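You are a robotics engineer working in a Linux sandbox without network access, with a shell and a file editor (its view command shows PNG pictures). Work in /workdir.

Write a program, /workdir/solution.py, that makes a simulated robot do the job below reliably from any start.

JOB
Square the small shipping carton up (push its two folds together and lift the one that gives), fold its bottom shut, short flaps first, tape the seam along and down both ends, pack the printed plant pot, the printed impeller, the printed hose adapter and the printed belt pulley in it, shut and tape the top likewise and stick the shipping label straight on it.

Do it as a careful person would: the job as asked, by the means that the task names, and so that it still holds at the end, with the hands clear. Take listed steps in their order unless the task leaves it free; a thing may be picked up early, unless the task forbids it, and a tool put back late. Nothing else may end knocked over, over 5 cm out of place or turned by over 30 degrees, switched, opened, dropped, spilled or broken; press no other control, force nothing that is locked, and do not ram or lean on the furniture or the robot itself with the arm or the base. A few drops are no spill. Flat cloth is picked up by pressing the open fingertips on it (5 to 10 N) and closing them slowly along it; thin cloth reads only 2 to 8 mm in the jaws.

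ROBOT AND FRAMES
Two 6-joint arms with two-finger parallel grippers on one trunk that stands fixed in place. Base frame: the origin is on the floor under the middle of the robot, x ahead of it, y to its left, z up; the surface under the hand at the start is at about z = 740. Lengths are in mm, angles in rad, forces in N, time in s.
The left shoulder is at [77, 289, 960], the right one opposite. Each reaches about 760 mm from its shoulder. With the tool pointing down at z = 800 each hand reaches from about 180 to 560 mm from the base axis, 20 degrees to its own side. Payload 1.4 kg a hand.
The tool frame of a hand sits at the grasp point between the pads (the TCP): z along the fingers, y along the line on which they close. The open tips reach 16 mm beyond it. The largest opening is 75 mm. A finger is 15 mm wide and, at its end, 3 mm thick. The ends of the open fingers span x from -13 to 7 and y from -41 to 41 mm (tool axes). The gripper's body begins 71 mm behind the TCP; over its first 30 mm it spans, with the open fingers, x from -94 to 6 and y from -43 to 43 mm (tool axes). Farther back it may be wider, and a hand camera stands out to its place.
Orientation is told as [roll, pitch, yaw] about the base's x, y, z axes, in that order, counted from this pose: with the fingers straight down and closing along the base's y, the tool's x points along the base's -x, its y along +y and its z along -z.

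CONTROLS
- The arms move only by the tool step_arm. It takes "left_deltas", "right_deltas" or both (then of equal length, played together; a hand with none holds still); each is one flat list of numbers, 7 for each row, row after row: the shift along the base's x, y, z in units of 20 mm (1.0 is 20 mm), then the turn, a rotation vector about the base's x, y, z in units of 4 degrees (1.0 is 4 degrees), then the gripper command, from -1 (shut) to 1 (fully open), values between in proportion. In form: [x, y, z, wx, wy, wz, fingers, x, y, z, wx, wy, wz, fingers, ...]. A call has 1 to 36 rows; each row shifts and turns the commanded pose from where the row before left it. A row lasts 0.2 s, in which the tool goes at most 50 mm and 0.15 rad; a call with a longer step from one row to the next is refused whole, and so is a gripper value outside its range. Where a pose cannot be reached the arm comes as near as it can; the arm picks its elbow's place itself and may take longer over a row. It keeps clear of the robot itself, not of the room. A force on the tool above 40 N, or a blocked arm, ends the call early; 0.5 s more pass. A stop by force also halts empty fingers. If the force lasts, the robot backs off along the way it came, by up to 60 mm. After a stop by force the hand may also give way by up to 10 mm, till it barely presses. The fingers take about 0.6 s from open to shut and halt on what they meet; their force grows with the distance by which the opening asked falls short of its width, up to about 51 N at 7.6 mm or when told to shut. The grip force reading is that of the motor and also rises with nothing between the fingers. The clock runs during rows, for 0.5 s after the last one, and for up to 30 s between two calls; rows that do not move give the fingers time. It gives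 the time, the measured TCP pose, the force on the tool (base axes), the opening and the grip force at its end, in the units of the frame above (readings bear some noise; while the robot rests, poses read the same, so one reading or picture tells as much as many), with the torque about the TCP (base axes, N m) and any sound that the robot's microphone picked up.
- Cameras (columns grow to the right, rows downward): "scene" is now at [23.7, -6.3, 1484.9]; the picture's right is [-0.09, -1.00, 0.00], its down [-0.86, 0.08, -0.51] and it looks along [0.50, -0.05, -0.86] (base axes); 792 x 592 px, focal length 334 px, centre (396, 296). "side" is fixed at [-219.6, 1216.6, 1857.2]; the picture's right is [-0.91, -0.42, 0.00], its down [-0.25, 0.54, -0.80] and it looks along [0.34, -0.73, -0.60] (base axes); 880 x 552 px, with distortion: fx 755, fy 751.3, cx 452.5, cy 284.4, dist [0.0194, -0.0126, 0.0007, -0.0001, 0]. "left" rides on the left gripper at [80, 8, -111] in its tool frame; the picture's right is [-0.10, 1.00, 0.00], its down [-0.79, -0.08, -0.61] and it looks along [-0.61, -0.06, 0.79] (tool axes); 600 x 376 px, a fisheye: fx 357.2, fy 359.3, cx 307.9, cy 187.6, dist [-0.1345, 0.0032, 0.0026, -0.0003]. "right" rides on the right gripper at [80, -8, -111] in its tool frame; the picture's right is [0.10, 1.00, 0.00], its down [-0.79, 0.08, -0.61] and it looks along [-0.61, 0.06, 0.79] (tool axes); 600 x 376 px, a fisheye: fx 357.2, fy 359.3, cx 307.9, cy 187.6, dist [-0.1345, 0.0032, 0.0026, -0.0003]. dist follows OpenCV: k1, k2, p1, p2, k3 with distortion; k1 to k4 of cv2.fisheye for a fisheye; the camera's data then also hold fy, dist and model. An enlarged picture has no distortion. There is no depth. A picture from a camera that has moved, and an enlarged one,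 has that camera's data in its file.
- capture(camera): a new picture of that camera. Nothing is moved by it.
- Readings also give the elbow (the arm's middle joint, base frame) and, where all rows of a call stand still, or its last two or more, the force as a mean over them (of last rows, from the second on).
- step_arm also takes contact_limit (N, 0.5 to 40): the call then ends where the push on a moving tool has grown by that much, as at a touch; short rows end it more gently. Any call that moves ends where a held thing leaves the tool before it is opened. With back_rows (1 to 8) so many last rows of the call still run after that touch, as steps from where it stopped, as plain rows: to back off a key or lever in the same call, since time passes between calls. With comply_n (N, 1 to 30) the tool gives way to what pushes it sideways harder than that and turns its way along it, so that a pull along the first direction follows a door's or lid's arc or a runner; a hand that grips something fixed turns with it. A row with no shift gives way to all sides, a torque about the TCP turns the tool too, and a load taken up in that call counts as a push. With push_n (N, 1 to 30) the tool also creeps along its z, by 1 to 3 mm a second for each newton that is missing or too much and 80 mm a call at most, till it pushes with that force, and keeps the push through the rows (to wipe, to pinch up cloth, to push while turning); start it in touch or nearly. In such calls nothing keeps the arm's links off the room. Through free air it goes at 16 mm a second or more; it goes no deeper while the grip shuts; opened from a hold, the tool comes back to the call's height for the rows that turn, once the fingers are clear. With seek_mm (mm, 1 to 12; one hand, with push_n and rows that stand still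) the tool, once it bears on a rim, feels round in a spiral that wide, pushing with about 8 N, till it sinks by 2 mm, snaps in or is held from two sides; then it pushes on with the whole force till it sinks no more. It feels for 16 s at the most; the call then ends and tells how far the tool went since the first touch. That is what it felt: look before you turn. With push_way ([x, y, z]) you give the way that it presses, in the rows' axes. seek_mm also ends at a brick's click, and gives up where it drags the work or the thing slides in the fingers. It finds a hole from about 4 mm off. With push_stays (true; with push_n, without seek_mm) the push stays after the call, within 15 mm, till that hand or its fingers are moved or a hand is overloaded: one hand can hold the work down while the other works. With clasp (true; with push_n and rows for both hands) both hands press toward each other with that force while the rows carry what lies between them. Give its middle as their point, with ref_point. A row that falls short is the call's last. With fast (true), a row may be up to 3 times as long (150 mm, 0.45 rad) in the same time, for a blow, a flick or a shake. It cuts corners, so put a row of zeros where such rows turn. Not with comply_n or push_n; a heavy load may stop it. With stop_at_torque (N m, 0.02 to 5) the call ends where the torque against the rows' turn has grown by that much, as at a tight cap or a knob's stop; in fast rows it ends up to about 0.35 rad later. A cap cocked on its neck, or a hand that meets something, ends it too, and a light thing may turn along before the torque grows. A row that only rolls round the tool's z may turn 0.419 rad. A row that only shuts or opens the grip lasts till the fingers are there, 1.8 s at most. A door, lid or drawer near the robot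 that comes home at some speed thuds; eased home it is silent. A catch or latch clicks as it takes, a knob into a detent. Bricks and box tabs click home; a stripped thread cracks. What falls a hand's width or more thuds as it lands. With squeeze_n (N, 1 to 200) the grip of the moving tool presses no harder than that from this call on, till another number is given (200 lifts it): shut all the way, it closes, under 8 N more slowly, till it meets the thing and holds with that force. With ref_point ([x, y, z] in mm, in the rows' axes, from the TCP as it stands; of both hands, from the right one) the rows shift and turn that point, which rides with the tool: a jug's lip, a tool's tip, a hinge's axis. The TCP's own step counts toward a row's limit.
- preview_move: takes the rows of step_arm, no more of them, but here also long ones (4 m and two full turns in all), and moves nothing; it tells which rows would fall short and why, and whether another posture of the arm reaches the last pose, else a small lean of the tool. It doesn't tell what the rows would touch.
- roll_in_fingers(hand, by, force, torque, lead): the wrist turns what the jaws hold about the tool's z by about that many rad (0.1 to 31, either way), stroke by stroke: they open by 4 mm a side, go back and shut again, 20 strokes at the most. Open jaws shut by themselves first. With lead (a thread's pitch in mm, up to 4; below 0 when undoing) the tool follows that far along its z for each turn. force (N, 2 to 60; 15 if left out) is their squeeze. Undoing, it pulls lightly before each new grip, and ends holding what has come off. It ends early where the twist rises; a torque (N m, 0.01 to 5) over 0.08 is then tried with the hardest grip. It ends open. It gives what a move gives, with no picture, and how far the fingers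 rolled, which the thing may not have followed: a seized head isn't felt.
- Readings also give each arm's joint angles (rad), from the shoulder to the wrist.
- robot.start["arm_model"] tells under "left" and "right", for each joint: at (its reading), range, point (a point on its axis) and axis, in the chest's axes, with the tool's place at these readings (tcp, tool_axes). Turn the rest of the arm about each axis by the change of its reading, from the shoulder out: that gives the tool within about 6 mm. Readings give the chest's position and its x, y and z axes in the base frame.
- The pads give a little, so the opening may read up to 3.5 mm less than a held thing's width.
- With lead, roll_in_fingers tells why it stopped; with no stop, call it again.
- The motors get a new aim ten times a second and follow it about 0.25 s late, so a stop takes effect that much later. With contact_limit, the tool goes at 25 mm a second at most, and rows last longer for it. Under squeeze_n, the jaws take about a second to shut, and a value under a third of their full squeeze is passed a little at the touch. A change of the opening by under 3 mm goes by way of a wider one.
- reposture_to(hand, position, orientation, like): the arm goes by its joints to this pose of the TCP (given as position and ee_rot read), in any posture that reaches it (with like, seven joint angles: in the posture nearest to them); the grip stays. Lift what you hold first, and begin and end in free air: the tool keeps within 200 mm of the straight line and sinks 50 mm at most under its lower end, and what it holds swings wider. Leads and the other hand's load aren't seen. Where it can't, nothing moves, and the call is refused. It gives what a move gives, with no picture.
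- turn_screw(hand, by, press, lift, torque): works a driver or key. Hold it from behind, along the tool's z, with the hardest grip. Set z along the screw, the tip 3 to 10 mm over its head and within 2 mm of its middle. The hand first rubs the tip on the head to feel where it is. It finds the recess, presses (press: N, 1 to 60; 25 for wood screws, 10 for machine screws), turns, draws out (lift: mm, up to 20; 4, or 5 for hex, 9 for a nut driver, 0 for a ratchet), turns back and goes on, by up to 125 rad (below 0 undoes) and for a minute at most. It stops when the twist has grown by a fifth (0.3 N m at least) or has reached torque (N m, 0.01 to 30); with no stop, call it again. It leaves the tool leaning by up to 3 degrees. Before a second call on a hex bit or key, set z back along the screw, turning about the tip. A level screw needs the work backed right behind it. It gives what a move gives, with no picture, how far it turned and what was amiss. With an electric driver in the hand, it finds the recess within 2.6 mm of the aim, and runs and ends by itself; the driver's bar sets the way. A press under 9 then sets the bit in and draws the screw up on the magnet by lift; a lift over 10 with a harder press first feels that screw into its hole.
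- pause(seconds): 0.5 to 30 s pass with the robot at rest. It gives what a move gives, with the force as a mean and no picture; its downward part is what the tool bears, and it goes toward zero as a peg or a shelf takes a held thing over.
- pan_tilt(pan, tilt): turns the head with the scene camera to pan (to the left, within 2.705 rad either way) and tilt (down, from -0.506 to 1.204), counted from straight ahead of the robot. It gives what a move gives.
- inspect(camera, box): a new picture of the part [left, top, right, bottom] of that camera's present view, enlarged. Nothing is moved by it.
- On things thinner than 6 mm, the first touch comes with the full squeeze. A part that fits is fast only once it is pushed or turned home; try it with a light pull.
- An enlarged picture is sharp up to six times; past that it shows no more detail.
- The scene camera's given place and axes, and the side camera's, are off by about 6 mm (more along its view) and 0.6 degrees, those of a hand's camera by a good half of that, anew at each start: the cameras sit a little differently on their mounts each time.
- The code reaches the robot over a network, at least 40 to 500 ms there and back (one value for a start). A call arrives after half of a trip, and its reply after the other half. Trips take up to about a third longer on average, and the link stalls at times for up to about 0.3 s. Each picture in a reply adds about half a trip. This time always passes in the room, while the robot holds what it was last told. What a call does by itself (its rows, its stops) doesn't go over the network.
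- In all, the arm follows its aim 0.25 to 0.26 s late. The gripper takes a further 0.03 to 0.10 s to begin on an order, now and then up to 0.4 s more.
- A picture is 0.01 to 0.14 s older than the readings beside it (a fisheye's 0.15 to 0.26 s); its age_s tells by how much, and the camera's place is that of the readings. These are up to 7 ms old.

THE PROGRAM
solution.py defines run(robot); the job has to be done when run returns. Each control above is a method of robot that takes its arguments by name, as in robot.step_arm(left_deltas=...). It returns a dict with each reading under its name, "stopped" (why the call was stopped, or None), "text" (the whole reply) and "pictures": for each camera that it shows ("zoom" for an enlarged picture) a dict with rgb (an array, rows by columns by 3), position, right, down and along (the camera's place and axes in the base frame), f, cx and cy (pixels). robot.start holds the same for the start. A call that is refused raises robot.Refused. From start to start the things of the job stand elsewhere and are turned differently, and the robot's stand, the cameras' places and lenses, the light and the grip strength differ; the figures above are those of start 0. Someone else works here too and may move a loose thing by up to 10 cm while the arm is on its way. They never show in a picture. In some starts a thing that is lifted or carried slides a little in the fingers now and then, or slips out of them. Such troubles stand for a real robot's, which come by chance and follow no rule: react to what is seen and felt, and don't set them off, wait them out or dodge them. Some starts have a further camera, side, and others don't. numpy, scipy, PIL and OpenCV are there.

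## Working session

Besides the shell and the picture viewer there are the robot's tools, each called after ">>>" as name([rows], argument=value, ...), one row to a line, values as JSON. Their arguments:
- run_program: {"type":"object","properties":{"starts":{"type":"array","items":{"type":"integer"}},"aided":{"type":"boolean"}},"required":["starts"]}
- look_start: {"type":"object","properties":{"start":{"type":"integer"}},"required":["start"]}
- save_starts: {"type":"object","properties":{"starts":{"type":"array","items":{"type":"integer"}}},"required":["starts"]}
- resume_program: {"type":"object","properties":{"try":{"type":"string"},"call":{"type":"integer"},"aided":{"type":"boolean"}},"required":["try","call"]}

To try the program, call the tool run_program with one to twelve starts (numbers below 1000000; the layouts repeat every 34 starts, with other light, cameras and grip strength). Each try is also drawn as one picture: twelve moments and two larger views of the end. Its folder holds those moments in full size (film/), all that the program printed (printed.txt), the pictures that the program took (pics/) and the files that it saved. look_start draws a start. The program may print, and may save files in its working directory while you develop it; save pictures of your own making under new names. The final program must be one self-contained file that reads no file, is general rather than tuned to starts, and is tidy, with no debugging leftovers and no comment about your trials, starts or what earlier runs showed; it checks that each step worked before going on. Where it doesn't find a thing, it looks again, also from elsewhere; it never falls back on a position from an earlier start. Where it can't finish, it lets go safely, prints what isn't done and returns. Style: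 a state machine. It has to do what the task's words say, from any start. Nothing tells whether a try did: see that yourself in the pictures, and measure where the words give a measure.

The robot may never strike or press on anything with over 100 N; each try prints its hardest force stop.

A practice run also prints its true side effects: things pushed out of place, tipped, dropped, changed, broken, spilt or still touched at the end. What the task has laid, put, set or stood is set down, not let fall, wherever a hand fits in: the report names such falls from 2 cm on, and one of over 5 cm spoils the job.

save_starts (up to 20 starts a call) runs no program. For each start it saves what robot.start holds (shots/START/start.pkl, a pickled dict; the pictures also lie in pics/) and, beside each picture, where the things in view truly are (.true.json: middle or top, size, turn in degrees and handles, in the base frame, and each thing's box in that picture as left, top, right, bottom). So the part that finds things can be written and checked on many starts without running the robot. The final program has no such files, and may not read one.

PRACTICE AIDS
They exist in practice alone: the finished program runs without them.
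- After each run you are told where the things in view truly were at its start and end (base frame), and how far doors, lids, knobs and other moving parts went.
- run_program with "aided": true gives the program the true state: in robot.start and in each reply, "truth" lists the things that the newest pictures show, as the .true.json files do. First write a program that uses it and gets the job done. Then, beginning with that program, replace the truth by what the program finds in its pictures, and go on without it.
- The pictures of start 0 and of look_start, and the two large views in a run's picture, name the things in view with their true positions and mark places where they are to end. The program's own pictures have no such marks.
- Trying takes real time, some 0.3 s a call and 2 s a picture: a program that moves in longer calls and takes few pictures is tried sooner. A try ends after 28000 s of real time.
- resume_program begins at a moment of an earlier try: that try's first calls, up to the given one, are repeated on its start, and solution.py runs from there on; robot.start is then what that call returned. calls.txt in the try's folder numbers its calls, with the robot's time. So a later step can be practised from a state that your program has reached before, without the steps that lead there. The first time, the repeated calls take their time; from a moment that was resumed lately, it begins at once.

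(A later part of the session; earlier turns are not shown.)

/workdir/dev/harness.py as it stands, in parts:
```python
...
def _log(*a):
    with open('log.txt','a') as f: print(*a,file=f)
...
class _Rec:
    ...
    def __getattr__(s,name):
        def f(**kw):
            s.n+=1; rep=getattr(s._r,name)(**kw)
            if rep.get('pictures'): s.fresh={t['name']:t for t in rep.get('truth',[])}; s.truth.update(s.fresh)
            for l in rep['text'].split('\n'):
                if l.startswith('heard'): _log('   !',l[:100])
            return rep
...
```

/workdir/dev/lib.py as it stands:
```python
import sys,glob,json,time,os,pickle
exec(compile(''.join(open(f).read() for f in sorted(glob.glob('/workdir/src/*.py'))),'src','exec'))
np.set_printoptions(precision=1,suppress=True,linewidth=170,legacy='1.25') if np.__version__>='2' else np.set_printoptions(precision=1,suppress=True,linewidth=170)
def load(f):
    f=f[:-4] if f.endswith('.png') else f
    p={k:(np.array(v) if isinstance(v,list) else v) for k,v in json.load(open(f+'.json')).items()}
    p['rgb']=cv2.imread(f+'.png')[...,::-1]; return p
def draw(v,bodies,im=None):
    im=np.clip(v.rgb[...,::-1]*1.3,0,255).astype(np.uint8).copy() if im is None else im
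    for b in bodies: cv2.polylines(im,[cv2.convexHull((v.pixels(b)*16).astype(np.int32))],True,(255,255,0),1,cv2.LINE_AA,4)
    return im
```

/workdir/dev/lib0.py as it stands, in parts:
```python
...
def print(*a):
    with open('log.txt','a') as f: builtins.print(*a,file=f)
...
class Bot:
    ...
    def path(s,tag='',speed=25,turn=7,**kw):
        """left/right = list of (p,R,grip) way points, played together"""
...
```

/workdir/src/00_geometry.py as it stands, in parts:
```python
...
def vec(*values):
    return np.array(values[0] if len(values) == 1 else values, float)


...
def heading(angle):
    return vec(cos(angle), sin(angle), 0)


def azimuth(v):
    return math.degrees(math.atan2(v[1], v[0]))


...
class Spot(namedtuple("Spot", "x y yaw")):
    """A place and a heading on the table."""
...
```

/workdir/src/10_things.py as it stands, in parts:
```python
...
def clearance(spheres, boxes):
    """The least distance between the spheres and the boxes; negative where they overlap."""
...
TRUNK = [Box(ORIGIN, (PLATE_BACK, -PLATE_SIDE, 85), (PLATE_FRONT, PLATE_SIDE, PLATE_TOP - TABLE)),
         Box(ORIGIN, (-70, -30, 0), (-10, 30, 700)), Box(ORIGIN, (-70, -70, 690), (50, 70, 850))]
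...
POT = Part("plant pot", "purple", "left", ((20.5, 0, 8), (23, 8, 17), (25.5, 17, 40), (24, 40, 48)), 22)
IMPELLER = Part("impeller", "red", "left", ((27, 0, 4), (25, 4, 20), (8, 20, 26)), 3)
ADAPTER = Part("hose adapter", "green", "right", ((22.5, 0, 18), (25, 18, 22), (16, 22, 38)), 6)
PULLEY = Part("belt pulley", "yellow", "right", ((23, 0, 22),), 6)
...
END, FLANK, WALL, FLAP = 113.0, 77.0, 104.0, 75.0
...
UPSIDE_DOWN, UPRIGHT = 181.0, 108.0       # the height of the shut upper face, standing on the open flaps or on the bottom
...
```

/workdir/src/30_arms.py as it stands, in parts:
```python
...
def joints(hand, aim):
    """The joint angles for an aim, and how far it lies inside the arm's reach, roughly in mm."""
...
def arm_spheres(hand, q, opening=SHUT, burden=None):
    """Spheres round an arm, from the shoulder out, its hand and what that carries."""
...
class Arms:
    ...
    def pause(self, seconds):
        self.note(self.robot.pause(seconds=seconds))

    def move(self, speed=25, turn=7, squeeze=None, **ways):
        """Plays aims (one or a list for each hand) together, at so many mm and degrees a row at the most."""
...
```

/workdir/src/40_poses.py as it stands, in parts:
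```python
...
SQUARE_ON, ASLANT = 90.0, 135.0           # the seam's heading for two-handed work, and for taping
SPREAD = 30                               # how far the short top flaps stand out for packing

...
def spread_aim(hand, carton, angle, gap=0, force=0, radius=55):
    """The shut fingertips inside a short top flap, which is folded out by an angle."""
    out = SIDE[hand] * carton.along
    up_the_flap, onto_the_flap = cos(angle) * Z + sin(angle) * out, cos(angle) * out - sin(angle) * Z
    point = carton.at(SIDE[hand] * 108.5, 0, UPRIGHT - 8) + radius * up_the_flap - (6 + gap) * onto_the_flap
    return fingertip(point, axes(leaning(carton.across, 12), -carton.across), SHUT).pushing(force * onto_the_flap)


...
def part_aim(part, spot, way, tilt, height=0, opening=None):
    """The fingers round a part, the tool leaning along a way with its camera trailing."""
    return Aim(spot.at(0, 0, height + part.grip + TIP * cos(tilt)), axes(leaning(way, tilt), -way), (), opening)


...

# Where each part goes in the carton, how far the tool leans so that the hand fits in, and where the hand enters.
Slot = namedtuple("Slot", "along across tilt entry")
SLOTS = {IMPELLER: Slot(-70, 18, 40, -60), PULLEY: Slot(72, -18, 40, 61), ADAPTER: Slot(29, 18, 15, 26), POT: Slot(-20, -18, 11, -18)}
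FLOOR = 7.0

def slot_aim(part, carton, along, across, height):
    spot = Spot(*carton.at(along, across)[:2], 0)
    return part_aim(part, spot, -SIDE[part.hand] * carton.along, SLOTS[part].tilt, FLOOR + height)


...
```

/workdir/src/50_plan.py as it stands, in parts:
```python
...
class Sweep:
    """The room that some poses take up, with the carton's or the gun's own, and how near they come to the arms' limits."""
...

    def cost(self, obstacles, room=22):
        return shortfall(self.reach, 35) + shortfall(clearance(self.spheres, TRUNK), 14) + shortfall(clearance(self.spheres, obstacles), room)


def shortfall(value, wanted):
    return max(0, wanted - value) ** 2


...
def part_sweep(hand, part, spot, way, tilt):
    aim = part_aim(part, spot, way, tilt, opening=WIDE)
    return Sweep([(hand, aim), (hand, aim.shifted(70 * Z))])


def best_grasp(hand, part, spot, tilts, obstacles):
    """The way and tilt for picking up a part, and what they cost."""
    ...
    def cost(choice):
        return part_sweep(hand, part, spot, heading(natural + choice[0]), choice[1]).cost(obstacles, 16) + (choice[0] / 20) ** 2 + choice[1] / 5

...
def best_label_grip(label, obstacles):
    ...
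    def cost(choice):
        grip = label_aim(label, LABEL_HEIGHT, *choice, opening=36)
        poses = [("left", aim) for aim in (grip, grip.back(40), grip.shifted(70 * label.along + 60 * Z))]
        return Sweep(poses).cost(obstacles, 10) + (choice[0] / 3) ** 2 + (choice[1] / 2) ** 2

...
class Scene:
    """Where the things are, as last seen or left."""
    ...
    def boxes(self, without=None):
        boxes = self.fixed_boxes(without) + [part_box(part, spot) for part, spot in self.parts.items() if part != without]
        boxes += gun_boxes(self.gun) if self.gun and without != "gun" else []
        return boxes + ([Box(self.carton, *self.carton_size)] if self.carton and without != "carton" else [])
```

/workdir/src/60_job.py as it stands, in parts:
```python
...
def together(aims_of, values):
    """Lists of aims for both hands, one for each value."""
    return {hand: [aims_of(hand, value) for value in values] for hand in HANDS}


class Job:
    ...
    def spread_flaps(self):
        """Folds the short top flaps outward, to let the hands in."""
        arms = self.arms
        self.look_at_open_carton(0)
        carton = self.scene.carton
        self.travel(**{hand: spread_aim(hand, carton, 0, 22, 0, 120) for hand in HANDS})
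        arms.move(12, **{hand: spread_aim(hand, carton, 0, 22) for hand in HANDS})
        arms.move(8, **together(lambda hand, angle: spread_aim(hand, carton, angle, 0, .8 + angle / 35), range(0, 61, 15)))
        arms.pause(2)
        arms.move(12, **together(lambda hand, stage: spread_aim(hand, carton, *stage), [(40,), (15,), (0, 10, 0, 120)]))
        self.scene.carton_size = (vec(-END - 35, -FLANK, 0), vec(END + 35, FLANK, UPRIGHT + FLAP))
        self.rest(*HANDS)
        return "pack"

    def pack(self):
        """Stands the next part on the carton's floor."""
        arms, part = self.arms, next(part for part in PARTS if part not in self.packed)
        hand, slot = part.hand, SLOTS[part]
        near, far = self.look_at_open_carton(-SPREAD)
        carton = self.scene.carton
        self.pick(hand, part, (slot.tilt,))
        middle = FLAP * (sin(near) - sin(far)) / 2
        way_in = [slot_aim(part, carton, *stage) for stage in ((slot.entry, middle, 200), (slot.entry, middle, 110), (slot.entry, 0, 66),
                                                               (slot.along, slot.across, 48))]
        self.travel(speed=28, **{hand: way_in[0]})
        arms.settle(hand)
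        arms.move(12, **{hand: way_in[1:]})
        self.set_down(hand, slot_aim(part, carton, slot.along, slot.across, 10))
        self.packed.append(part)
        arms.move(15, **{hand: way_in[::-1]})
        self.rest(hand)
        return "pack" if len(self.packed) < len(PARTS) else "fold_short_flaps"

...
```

>>> resume_program(try="runs/055_start0", call=187, aided=true)

```text
start 0: the program ran to its end; ended at 579 s after 90 calls; force stops 0; side effects: none; picture: runs/059_start0/film.png
truly, at the start (base frame, mm): small shipping carton middle [407.0, -21.0, 742.0], turned -72.0 degrees; printed plant pot middle [387.0, 366.0, 764.0], turned 66.0 degrees; small shipping carton inside top [364.0, -34.0, 818.0], turned -72.0 degrees; printed impeller middle [389.0, 205.0, 753.0], turned 149.0 degrees; printed hose adapter middle [301.0, -304.0, 759.0], turned -127.0 degrees; printed belt pulley middle [286.0, -426.0, 751.0], turned -105.0 degrees; shipping label middle [524.0, 278.0, 815.0], turned -57.0 degrees; small shipping carton back bottom flap middle [368.0, -191.0, 751.0], turned to 0.0 degrees (shut 90.0, open 0.0); small shipping carton front bottom flap middle [322.0, -48.0, 742.0], turned to 0.0 degrees (shut 90.0, open 0.0); small shipping carton left bottom flap middle [315.0, -13.0, 748.0], turned to 0.0 degrees (shut 90.0, open 0.0); small shipping carton back wall middle [453.0, -163.0, 751.0], turned to 178.0 degrees (shut 90.0, open 0.0); small shipping carton left wall middle [396.0, 13.0, 748.0], turned to 2.0 degrees (shut 90.0, open 0.0); small shipping carton left top flap middle [477.0, 39.0, 748.0], turned to 0.0 degrees (shut 90.0, open 0.0); small shipping carton back top flap middle [537.0, -136.0, 751.0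], turned to 0.0 degrees (shut 90.0, open 0.0); small shipping carton front top flap middle [491.0, 7.0, 742.0], turned to 0.0 degrees (shut 90.0, open 0.0); label feeder middle [546.0, 292.0, 777.0], turned -57.0 degrees
truly, at the end (base frame, mm): small shipping carton middle [470.0, 3.0, 792.0], turned -93.0 degrees; printed plant pot middle [387.0, 366.0, 764.0], turned 66.0 degrees; printed impeller middle [404.0, -49.0, 763.0], turned -9.0 degrees; printed hose adapter middle [292.0, -328.0, 759.0], turned -133.0 degrees; printed belt pulley middle [381.0, 74.0, 761.0], turned 40.0 degrees; shipping label middle [524.0, 278.0, 815.0], turned -57.0 degrees; red tape gun middle [371.0, -499.0, 769.0], turned -130.0 degrees; small shipping carton right wall middle [386.0, -104.0, 792.0], turned to 89.5 degrees (shut 90.0, open 0.0); small shipping carton right top flap middle [386.0, -110.0, 877.0], turned to -9.1 degrees (shut 90.0, open 0.0); small shipping carton right bottom flap middle [388.0, -66.0, 747.0], turned to 92.8 degrees (shut 90.0, open 0.0); small shipping carton back wall middle [316.0, 11.0, 792.0], turned to 90.5 degrees (shut 90.0, open 0.0); small shipping carton back bottom flap middle [354.0, 9.0, 742.0], turned to 90.4 degrees (shut 90.0, open 0.0); small shipping carton back top flap middle [316.0, 11.0, 881.0], turned to -0.1 degrees (shut 90.0, open 0.0); small shipping carton front bottom flap middle [432.0, 6.0, 742.0], turned to 90.5 degrees (shut 90.0, open 0.0); small shipping carton left top flap middle [400.0, 129.0, 876.0], turned to -14.6 degrees (shut 90.0, open 0.0); small shipping carton front top flap middle [470.0, 3.0, 881.0], turned to 0.1 degrees (shut 90.0, open 0.0)
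truly, parts that move: small shipping carton back bottom flap turns from 90 (shut) to 0 (open) degrees: 0 at the start, 0 to 90.7 on the way, 90.4 at the end; small shipping carton front bottom flap turns from 90 (shut) to 0 (open) degrees: 0 at the start, 0 to 90.8 on the way, 90.5 at the end; small shipping carton left bottom flap turns from 90 (shut) to 0 (open) degrees: 0 at the start, 0 to 99.3 on the way, 92.7 at the end; small shipping carton back wall turns from 90 (shut) to 0 (open) degrees: 178 at the start, 90.5 to 178 on the way, 90.5 at the end; small shipping carton left wall turns from 90 (shut) to 0 (open) degrees: 2 at the start, 2 to 89.6 on the way, 89.5 at the end; small shipping carton left top flap turns from 90 (shut) to 0 (open) degrees: 0 at the start, -32 to 0.3 on the way, -14.6 at the end; small shipping carton back top flap turns from 90 (shut) to 0 (open) degrees: 0 at the start, -0.1 to 0.8 on the way, -0.1 at the end; small shipping carton front top flap turns from 90 (shut) to 0 (open) degrees: 0 at the start, -1.6 to 0.2 on the way, 0.1 at the end
```

```bash
cd /workdir && ./lg 059 | cut -c1-150 | grep -v "tou |\|reach_roun"
```

```text
=== /workdir/runs/059_start0
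resumed /workdir/runs/057_start0/snap_187_lay_down.pkl 0.0 lay_down
== turn_over call 187
   > fit_carton #188 401,-18,92 [] q0.97 | C 318,-21,866 y-88.0 t90 in 395,-18,911 bb=90 fb=90 lb=99 lw=89 rb=97 rw=89
   > find_posture #188 upside down
   > fit_carton #189 393,-18,93 [] q0.98 | C 318,-21,866 y-88.0 t90 in 395,-18,911 bb=90 fb=90 lb=99 lw=89 rb=97 rw=89
#190 417s quarter_tu:273 tra |l 333,123,860 e0,4,-1 F-2,-1,5 w0.0 |r 348,-160,861 e2,-1,0 F0,0,2 w0.0
   > fit_carton #191 393,-18,93 [] q0.98 | C 318,-21,866 y-88.0 t90 in 395,-18,911 bb=90 fb=90 ft=0 lb=99 lt=0 lw=89 rb=97 rt=0 rw=89
#193 425s quarter_tu:281 qua |l 390,118,884 e-4,2,-5 F-2,5,0 w0.0 |r 394,-115,890 e0,1,1 F-6,-3,0 w0.0
#194 426s quarter_tu:282 qua |l 393,117,875 e-1,2,7 F-1,7,5 w0.0 |r 396,-115,879 e2,1,11 F-3,-5,4 w0.0
#195 428s quarter_tu:284 qua |l 392,142,873 e-2,1,2 F-4,-1,0 w0.0 |r 394,-140,871 e0,1,0 F-3,2,0 w0.0
#196 434s quarter_tu:285 tra |l 392,300,1218 e-2,0,-2 F-2,3,-5 w0.0 |r 394,-301,1218 e0,-1,-2 F0,-1,-2 w0.0
== turn_over call 196
   > fit_carton #197 351,5,84 [] q0.95 | C 393,1,895 y-96.0 t180 ft=0 lt=0 lw=89
   > find_posture #197 lying
   > fit_carton #198 394,0,84 [] q0.95 | C 393,1,895 y-96.0 t180 ft=0 lt=0 lw=89
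   > fit_carton #198 393,0,83 [] q0.95 | C 393,1,895 y-96.0 t180 ft=0 lt=0 lw=89
#199 439s quarter_tu:273 tra |l 366,143,815 e-2,0,0 F0,0,2 w0.0 |r 341,-137,814 e3,-3,-1 F0,0,-1 w0.0
   > fit_carton #200 393,1,84 [] q0.96 | C 393,1,895 y-96.0 t180 bb=90 bt=0 bw=90 ft=0 lb=98 lt=0 lw=89 rb=96 rt=0 rw=89
#202 447s quarter_tu:281 qua |l 395,118,853 e-3,3,-1 F-7,5,2 w0.0 |r 397,-115,853 e-1,1,-1 F2,-6,0 w0.0
#203 448s quarter_tu:282 qua |l 396,118,833 e-2,3,0 F-1,6,2 w0.0 |r 399,-114,840 e1,1,7 F0,-5,3 w0.0
#204 450s quarter_tu:284 qua |l 395,140,835 e-3,-1,-1 F-4,-1,1 w0.0 |r 398,-140,836 e0,1,0 F-6,4,2 w0.0
#205 456s quarter_tu:285 tra |l 393,300,1219 e-1,0,-1 F0,1,2 w0.0 |r 396,-300,1215 e2,0,-5 F-2,-3,-6 w0.0
== turn_over call 205
   > fit_carton #206 399,3,84 [] q0.96 | C 469,-5,792 y-96.0 t90 bt=0 lt=0 rt=1
   > find_posture #206 open
   > fit_carton #207 392,2,84 [] q0.95 | C 469,-5,792 y-96.0 t90 bt=0 lt=0 rt=1
== spread_flaps call 207
   > fit_carton #208 392,3,84 [1.8 0.3] q0.99 | C 469,-5,792 y-96.0 t90 bt=0 lt=0 rt=1
#209 459s spread_fla:474 tra |l 397,85,960 e-4,2,0 F1,1,2 w0.0
#210 462s spread_fla:474 tra |r 385,-81,960 e1,-3,0 F0,1,1 w0.0
#211 464s spread_fla:475 spr |l 398,83,898 e-2,0,3 F0,-1,3 w0.0 |r 386,-79,896 e3,-2,1 F1,1,2 w0.0
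#212 468s spread_fla:476 spr |l 405,136,880 e-3,-19,8 F-1,-5,6 w0.0 |r 383,-128,879 e7,22,6 F3,8,5 w0.0
#214 473s spread_fla:478 spr |l 400,96,961 e-2,2,1 F4,-2,2 w0.0 |r 383,-89,959 e0,0,-1 F-4,-3,-3 w0.0
#215 476s spread_fla:480 tra |l 392,300,1220 e-2,0,1 F2,-2,3 w0.0 |r 396,-300,1218 e2,0,-2 F1,3,3 w0.0
== pack call 215
   > fit_carton #216 392,7,84 [1.5 0.5] q0.89 | C 468,-1,792 y-96.0 t90 bt=0 lt=-14 rt=-9
   > refine_part #219 impeller 405,293,0 from 401,232,0 | 394,295,753 y124.0 t0
#220 485s pick:156 tra |l 390,302,1217 e-4,2,-3 F1,-1,-6 w75.0
   > refine_part #224 impeller 404,298,0 from 391,292,0 | 394,295,753 y124.0 t0
   > refine_part #230 impeller 399,300,0 from 399,296,0 | 394,295,753 y124.0 t0
#233 500s pick:160 fin |l 406,307,749 e-3,-1,2 F0,-1,-1 w51.2
#234 502s pick:161 pic |l 401,307,815 e-5,0,-3 F0,1,-3 w51.2
#235 508s pack:493 tra |l 384,-61,950 e-1,2,0 F6,-3,1 w51.2
#236 509s pack:494 set |l 384,-62,949 e-2,2,0 F-2,2,-1 w51.2
#237 513s pack:495 pac |l 398,-75,799 e-3,0,1 F-3,2,1 w51.2
#238 514s set_down:171 set |l 397,-76,770 e-4,-1,2 F2,-2,3 w51.2
#241 517s set_down:173 set |l 402,-78,766 e2,-3,0 F-1,-1,-1 w51.2
#242 518s set_down:175 fin |l 401,-77,765 e0,-2,-1 F0,-1,0 w63.2
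   > parts [('plan', '387,366,764', 0), ('impe', '410,-54,764', 3), ('hose', '292,-328,759', 0), ('belt', '286,-426,751', 0)] C 474,-4,792 y-96.0 t90 
#244 522s pack:498 pac |l 382,-62,943 e-3,1,-7 F-7,4,-4 w63.2
#245 526s pack:499 tra |l 391,302,1222 e-3,2,2 F0,-3,1 w63.2
== pack call 245
   > fit_carton #246 398,4,84 [1.9 0.4] q0.88 | C 474,-4,792 y-96.0 t90 bt=0 lt=-14 rt=-9
   > refine_part #249 belt pulley 289,-426,0 from 287,-426,0 | 286,-426,751 y-105.0 t0
   > refine_part #256 belt pulley 299,-435,0 from 287,-426,0 | 286,-426,751 y-105.0 t0
#259 543s pick:160 fin |r 305,-445,737 e2,1,-2 F1,1,0 w41.5
#260 545s pick:161 pic |r 303,-444,805 e-1,0,-4 F1,0,-4 w41.5
#261 553s pack:493 tra |r 409,73,952 e3,-2,-1 F5,2,2 w41.5
#262 553s pack:494 set |r 408,74,952 e3,-2,-2 F0,-1,0 w41.5
#263 557s pack:495 pac |r 390,88,802 e1,0,1 F0,0,1 w41.5
#264 558s set_down:171 set |r 389,87,770 e0,-1,-1 F1,0,1 w41.5
#267 562s set_down:173 set |r 392,90,752 e3,2,-1 F0,0,-1 w41.5
#268 563s set_down:175 fin |r 391,89,751 e2,2,-1 F1,0,-1 w53.5
   > parts [('plan', '387,366,764', 0), ('impe', '404,-49,763', 3), ('hose', '292,-328,759', 0), ('belt', '381,74,761', 3)] C 470,3,792 y-93.0 t90 bb=
#270 566s pack:498 pac |r 407,73,944 e0,-1,-9 F-5,-2,-4 w53.5
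#271 570s pack:499 tra |r 396,-300,1219 e2,0,-1 F1,0,0 w53.5
== pack call 271
   > fit_carton #272 393,7,87 [2.9 0.3] q0.88 | C 470,3,792 y-93.0 t90 bt=0 lt=-14 rt=-9
   > fit_carton #272 393,7,87 [2.9 0.3] q0.88 | C 470,3,792 y-93.0 t90 bt=0 lt=-14 rt=-9
   > refine_part #275 hose adapter 285,-326,0 from 289,-328,0 | 292,-328,759 y-133.0 t0
<run_path>.Trouble: the move ended early: a pose was out of reach
```

```bash
cd /workdir && tail -12 runs/059_start0/log.txt | cut -c1-200; tail -2 runs/059_start0/calls.txt | cut -c1-900; cat > /tmp/t.py <<'EOF'
exec(open('/workdir/dev/lib.py').read())
s=Spot(289,-328,0); D=pickle.load(open('runs/043_start0/scene.pkl','rb')); sc=Scene(); sc.bench=Spot(*D['bench']); sc.gun=Spot(371,-499,-130); sc.carton=Spot(393,7,87); sc.carton_size=(vec(-148,-77,0),vec(148,77,183))
w,t,c=best_grasp('right',ADAPTER,s,(15,),sc.boxes()); print(azimuth(w),t,c)
sw=part_sweep('right',ADAPTER,s,w,t); print(sw.reach,clearance(sw.spheres,TRUNK),clearance(sw.spheres,sc.boxes()), joints('right',part_aim(ADAPTER,s,w,t))[0])
EOF
python3 /tmp/t.py
```

```text
    height = 14 - arms.touch(**{hand: (low, -Z)})[hand] - 7 * abs(grip.axes[2, 0])
                  ~~~~~~~~~~^^^^^^^^^^^^^^^^^^^^^
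  File "solution.py", line 887, in touch
    self.move(6, **{hand: aim.free().shifted((depths[hand] + 10) * way) for hand, (aim, way, *_) in feelers.items()})
    ~~~~~~~~~^^^^^^^^^^^^^^^^^^^^^^^^^^^^^^^^^^^^^^^^^^^^^^^^^^^^^^^^^^^^^^^^^^^^^^^^^^^^^^^^^^^^^^^^^^^^^^^^^^^^^^^^
  File "solution.py", line 1921, in _lmove
    try: _move(s,*a,**k)
         ~~~~~^^^^^^^^^^
  File "solution.py", line 868, in move
    raise Trouble(f"the move ended early: {fault}")
<run_path>.Trouble: the move ended early: a pose was out of reach

276 577.6 s step_arm
277 579.1 s step_arm
-21.970995807229457 15 3.5625
90.71056937865878 14.515615473940827 56.57806280498383 [-0.1  0.2  2.6  0.1  1.6  0.3]
```

```bash
cd /workdir && grep -n "^#27[2-7]" runs/059_start0/log.txt | cut -c1-150; python3 - <<'EOF'
exec(open('/workdir/dev/lib.py').read())
s=Spot(289,-328,0); w=heading(-22)
for h in (66,20,8,0,-8,-16):
    a=part_aim(ADAPTER,s,w,15,h,75); q,sp=joints('right',a); S=arm_spheres('right',q,75)
    d=[clearance(S[i:i+1],TRUNK) for i in range(len(S))]; i=int(np.argmin(d)); print(h,round(sp),round(min(d)),i,S[i],q)
EOF
```

```text
92:#273 574s reach_roun:124 tra |r 295,-326,811 e2,4,-1 F2,2,2 w74.5
94:#276 577s reach_roun:135 rea |r 290,-330,763 e1,0,-1 F-1,0,2 w74.5
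95:#277 579s reach_roun:136 tou |r 290,-330,754 e0,0,0 F1,0,8 w74.5
66 112 21 21 [ 190.2 -288.1  915.9   22. ] [-0.1 -0.   2.5  0.4  1.6  0.3]
20 95 15 21 [ 190.2 -288.1  869.9   22. ] [-0.1  0.1  2.6  0.2  1.6  0.3]
8 92 15 21 [ 190.2 -288.1  857.9   22. ] [-0.1  0.2  2.6  0.1  1.6  0.3]
0 91 15 21 [ 190.2 -288.1  849.9   22. ] [-0.1  0.2  2.6  0.1  1.6  0.3]
-8 89 15 21 [ 190.2 -288.1  841.9   22. ] [-0.1  0.3  2.6  0.   1.6  0.3]
-16 88 15 21 [ 190.2 -288.1  833.9   22. ] [-0.1  0.3  2.6 -0.   1.6  0.3]
```

```bash
cd /workdir && cat > /tmp/e.py <<'EOF'
import sys; sys.path.insert(0,'/workdir/dev'); from ed import *
sub('40_poses','SPREAD = 30 ','SPREAD = 12 ')
sub('40_poses','''# Where each part goes in the carton, how far the tool leans so that the hand fits in, and where the hand enters.
Slot = namedtuple("Slot", "along across tilt entry")
SLOTS = {IMPELLER: Slot(-70, 18, 40, -60), PULLEY: Slot(72, -18, 40, 61), ADAPTER: Slot(29, 18, 15, 26), POT: Slot(-20, -18, 11, -18)}
''','''# Where each part goes in the carton, how far the tool leans so that the hand fits in, where the hand enters, and at
# what height it moves aside. The places are a little too far out: the hand then nudges the carton, and so is at its wall.
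Slot = namedtuple("Slot", "along across tilt entry height")
SLOTS = {IMPELLER: Slot(-84, 24, 40, -60, 26), PULLEY: Slot(84, -24, 40, 61, 26),
         ADAPTER: Slot(33, 25, 14, 25, 42), POT: Slot(-26, -25, 11, -19, 52)}
''')
sub('60_job','''lambda hand, angle: spread_aim(hand, carton, angle, 0, .8 + angle / 35), range(0, 61, 15)))
        arms.pause(2)
        arms.move(12, **together(lambda hand, stage: spread_aim(hand, carton, *stage), [(40,), (15,), (0, 10, 0, 120)]))
        self.scene.carton_size = (vec(-END - 35, -FLANK, 0), vec(END + 35, FLANK, UPRIGHT + FLAP))''',
'''lambda hand, angle: spread_aim(hand, carton, angle, 0, .8 + angle / 12), (0, 12, 24, 36)))
        arms.pause(4)
        arms.move(12, **together(lambda hand, stage: spread_aim(hand, carton, *stage), [(20,), (5,), (0, 10, 0, 120)]))
        self.scene.carton_size = (vec(-END - 20, -FLANK, 0), vec(END + 20, FLANK, UPRIGHT + FLAP))''')
sub('60_job','''((slot.entry, middle, 200), (slot.entry, middle, 110), (slot.entry, 0, 66),
                                                               (slot.along, slot.across, 48))]''','''((slot.entry, middle, 200), (slot.entry, middle, 110), (slot.entry, 0, slot.height + 8),
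                                                               (slot.along, slot.across, slot.height))]''')
sub('60_job','''        arms.move(15, **{hand: way_in[::-1]})
''','''        clear = [slot_aim(part, carton, slot.along, .85 * slot.across, 42), slot_aim(part, carton, slot.entry, .3 * slot.across, 66)]
        arms.move(15, **{hand: clear + way_in[1::-1]})
''')
sub('50_plan','''    def cost(self, obstacles, room=22):
        return shortfall(self.reach, 35) + shortfall(clearance(self.spheres, TRUNK), 14)''','''    def cost(self, obstacles, room=22, trunk_room=14):
        return shortfall(self.reach, 35) + shortfall(clearance(self.spheres, TRUNK), trunk_room)''')
sub('50_plan','.cost(obstacles, 16) + (choice[0] / 20)','.cost(obstacles, 16, 30) + (choice[0] / 20)')
sub('50_plan','Sweep(poses).cost(obstacles, 10)','Sweep(poses).cost(obstacles, 10, 30)')
EOF
python3 /tmp/e.py; python3 - <<'EOF'
p='/workdir/dev/harness.py'; s=open(p).read()
s=s.replace("                if l.startswith('heard'): _log('   !',l[:100])","                if l.startswith('heard') or 'out of reach' in l or 'stopped in' in l: _log('   !',l[:180])")
open(p,'w').write(s)
EOF
./mk none "job.visits=Counter()"
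```

```text
02:28:44
```

```bash
cd /workdir && ls && wc -l src/*.py solution.py && cat mk && cat dev/harness.py && python3 -c "import ast;ast.parse(open('solution.py').read());print('ok')"
```

```text
__pycache__
dev
lg
lt
mk
pics
runs
shots
solution.py
src
start0
view
   154 src/00_geometry.py
   127 src/10_things.py
   378 src/20_vision.py
   292 src/30_arms.py
   184 src/40_poses.py
   185 src/50_plan.py
   574 src/60_job.py
  2003 solution.py
  3897 total
#!/bin/bash
# mk [stop_state] [patch code]   dev build;   mk final   plain build
cd /workdir
if [ "$1" = final ]; then cat src/*.py > solution.py; else
(cat src/*.py; echo; echo "_STOP='$1'"; echo "_PATCH='''$2 '''"; echo "_JOBLINE=$(grep -n '    def run(self)' src/60_job.py | cut -d: -f1)"; cat dev/harness.py) > solution.py; fi
python3 -m py_compile solution.py && python3 -m pyflakes solution.py 2>/dev/null | grep -v '_R\b' | head; date +%T


# ---- development harness
import pickle as _pk, sys as _sys, glob as _glob, traceback as _tb, os as _os, json as _json
np.set_printoptions(precision=1,suppress=True,linewidth=170)
def _log(*a):
    with open('log.txt','a') as f: print(*a,file=f)
_I=lambda v:','.join('%d'%round(float(x)) for x in v)
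class _Rec:
    def __init__(s,robot): s._r=robot; s.Refused=robot.Refused; s.start=robot.start; s.n=0; s.truth={}; s.fresh={}
    def __getattr__(s,name):
        def f(**kw):
            s.n+=1; rep=getattr(s._r,name)(**kw)
            if rep.get('pictures'): s.fresh={t['name']:t for t in rep.get('truth',[])}; s.truth.update(s.fresh)
            for l in rep['text'].split('\n'):
                if l.startswith('heard') or 'out of reach' in l or 'stopped in' in l: _log('   !',l[:180])
            return rep
        return f
def _caller():
    f=_sys._getframe(2)
    while f and not isinstance(f.f_locals.get('self'),Job) or f.f_code.co_name in ('travel','rest','feel','press'): f=f.f_back
    return '%s:%d'%(f.f_code.co_name[:10],f.f_lineno-_L0)
_L0=Job.run.__code__.co_firstlineno-int(_JOBLINE)
_move=Arms.move
def _lmove(s,*a,**k):
    try: _move(s,*a,**k)
    finally:
        o='#%d %ds %s %s'%(s.robot.n,s.reading['time_s'],_caller(),_sys._getframe(1).f_code.co_name[:3])
        for h in HANDS:
            if h in k:
                pt=s.aim[h].loads[0][1] if s.burden[h] and s.burden[h].weight>2 and s.aim[h].loads else None
                o+=' |%s %s e%s F%s w%.1f'%(h[0],_I(s.pose(h).tip),_I(s.beyond(h,s.aim[h],pt)),_I(s.reading[h+'_wrist_force']),s.width(h))
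        _log(o)
Arms.move=_lmove
def _tc(R):
    T=R.fresh; N='small shipping carton'; o=''
    if N in T: o='C %s y%s t%s '%(_I(T[N]['centre']),T[N].get('yaw'),T[N].get('tilt'))
    if N+' inside' in T: o+='in %s '%_I(T[N+' inside']['top'])
    return o+' '.join('%s=%d'%(''.join(w[0] for w in n[22:].replace(' flap','').split()),t['now']) for n,t in sorted(T.items()) if n.startswith(N) and 'now' in t)
def _wrap(name,show):
    g=globals()[name]
    def f(*a,**k):
        r=g(*a,**k); _log('   >',name,'#%d'%_R.n,show(r,a)); return r
    globals()[name]=f
_T=lambda n:(lambda t:t and _I(t['centre'])+' y%s t%s'%(t.get('yaw'),t.get('tilt')))(_R.fresh.get(n))
_wrap('fit_carton',lambda r,a:'%s %s q%.2f | %s'%(_I(r[0]),r[1],r[2],_tc(_R)))
_wrap('find_flat',lambda r,a:'%s | %s'%(r and _I(r),_T('small shipping carton')))
_wrap('find_gun',lambda r,a:'%s | %s'%(r and _I(r),_T(next((k for k in _R.fresh if 'gun' in k),''))))
_wrap('find_label',lambda r,a:'%s | %s'%(r and _I(r),_T('shipping label')))
_wrap('refine_gun',lambda r,a:'%s from %s | %s'%(r and _I(r),_I(a[1]),_T(next((k for k in _R.fresh if 'gun' in k),''))))
_wrap('refine_part',lambda r,a:'%s %s from %s | %s'%(a[1].name,r and _I(r),_I(a[2]),_T('printed '+a[1].name)))
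_cv=Job.carton_view
def _lcv(s,*a):
    v=_cv(s,*a)
    if _sys._getframe(1).f_code.co_name not in ('look_at_carton','check_carton','stand_up','turn_over'): _log('   > view #%d'%_R.n,_tc(_R))
    return v
Job.carton_view=_lcv
class _Pk(_pk.Pickler):
    def persistent_id(s,o):
        if o is _R: return 'robot'
        if isinstance(o,Part): return 'part:'+o.name
        if isinstance(o,type) and globals().get(o.__name__) is o and o is not Rotation: return 'class:'+o.__name__
class _Un(_pk.Unpickler):
    def persistent_load(s,k): return _R if k=='robot' else globals()[k[6:]] if k[0]=='c' else next(p for p in PARTS if p.name==k[5:])
def _key(r): return [round(float(x),1) for x in [r['time_s'],*r['left_position'],*r['right_position']]]
def run(robot):
    global _R
    _R=_Rec(robot); job=None
    try:
        if robot.start['time_s']>1:
            best=min(((abs(vec(_json.load(open(f)))-_key(robot.start))@vec(.2,1,1,1,1,1,1),-_os.path.getmtime(f),f) for f in _glob.glob('/workdir/runs/*/snap_*.json')))
            f=best[2][:-4]+'pkl'; job,_R.n=_Un(open(f,'rb')).load(); _log('resumed',f,round(best[0],1),job.state); job.arms.reading=robot.start
            globals()["job"]=job; exec(_PATCH,globals())
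        else: job=Job(_R)
        step=Job.step
        def lstep(s):
            _log('== %s call %d'%(s.state,_R.n)); name='snap_%03d_%s'%(_R.n,s.state)
            s.arms.reading={k:v for k,v in s.arms.reading.items() if k!='pictures'}
            if s.eyes.camera: s.eyes.camera.rgb=None
            _Pk(open(name+'.pkl','wb')).dump((s,_R.n)); _json.dump(_key(s.arms.reading),open(name+'.json','w'))
            if s.state==_STOP: raise SystemExit
            step(s)
            if s.state=='make_room' and name.endswith('survey'):
                p,sc=s.plan,s.scene; _log('plan',*map(_I,(p.squaring,p.square_on,p.taping,p.parking)),'bench',_I(sc.bench),'board',sc.board and _I(sc.board),'mount',s.eyes.mount)
                _pk.dump({**{k:getattr(sc,k) and tuple(getattr(sc,k)) for k in ('bench','board','feeder','gun','carton')},'parts':{p.name:tuple(v) for p,v in sc.parts.items()}},open('scene.pkl','wb'))
        Job.step=lstep; job.run(); _log('== end',job.state)
    except SystemExit: _log('== stopped')
    except Exception: _log('== EXC',_tb.format_exc()[-700:])
_wrap('refine_grip',lambda r,a:'%s'%(r and turn_between(a[2].axes,r.axes)))
_wrap('refine_label',lambda r,a:'%s carton %s | %s %s'%(r and np.array(r),np.array(a[1]),_T('shipping label'),_tc(_R)))
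_sd=Job.set_down
def _lsd(s,*a):
    r=_sd(s,*a); s.eyes.robot.capture(camera='scene'); _log('   > parts',[(n[8:12],_I(t['centre']),t.get('tilt')) for n,t in _R.fresh.items() if n.startswith('printed')],_tc(_R)[:50]); return r
Job.set_down=_lsd
def _stepwise(job,every=2,cam='side'):
    move=Arms.move
    def m(*a,**k):
        L=[v for v in k.values() if isinstance(v,list)]
        n=len(L[0]) if L else 1
        if _sys._getframe(1).f_code.co_name in ('travel','touch'): return move(*a,**k)
        for i in range(0,n,every):
            move(*a,**{h:(v[i:i+every] if isinstance(v,list) else v) for h,v in k.items()})
            p=_R.capture(camera=cam)['pictures'][cam]; _log('   > step #%d'%_R.n,_tc(_R))
    Arms.move=m
_wrap('find_posture',lambda r,a:r[1])
ok
```

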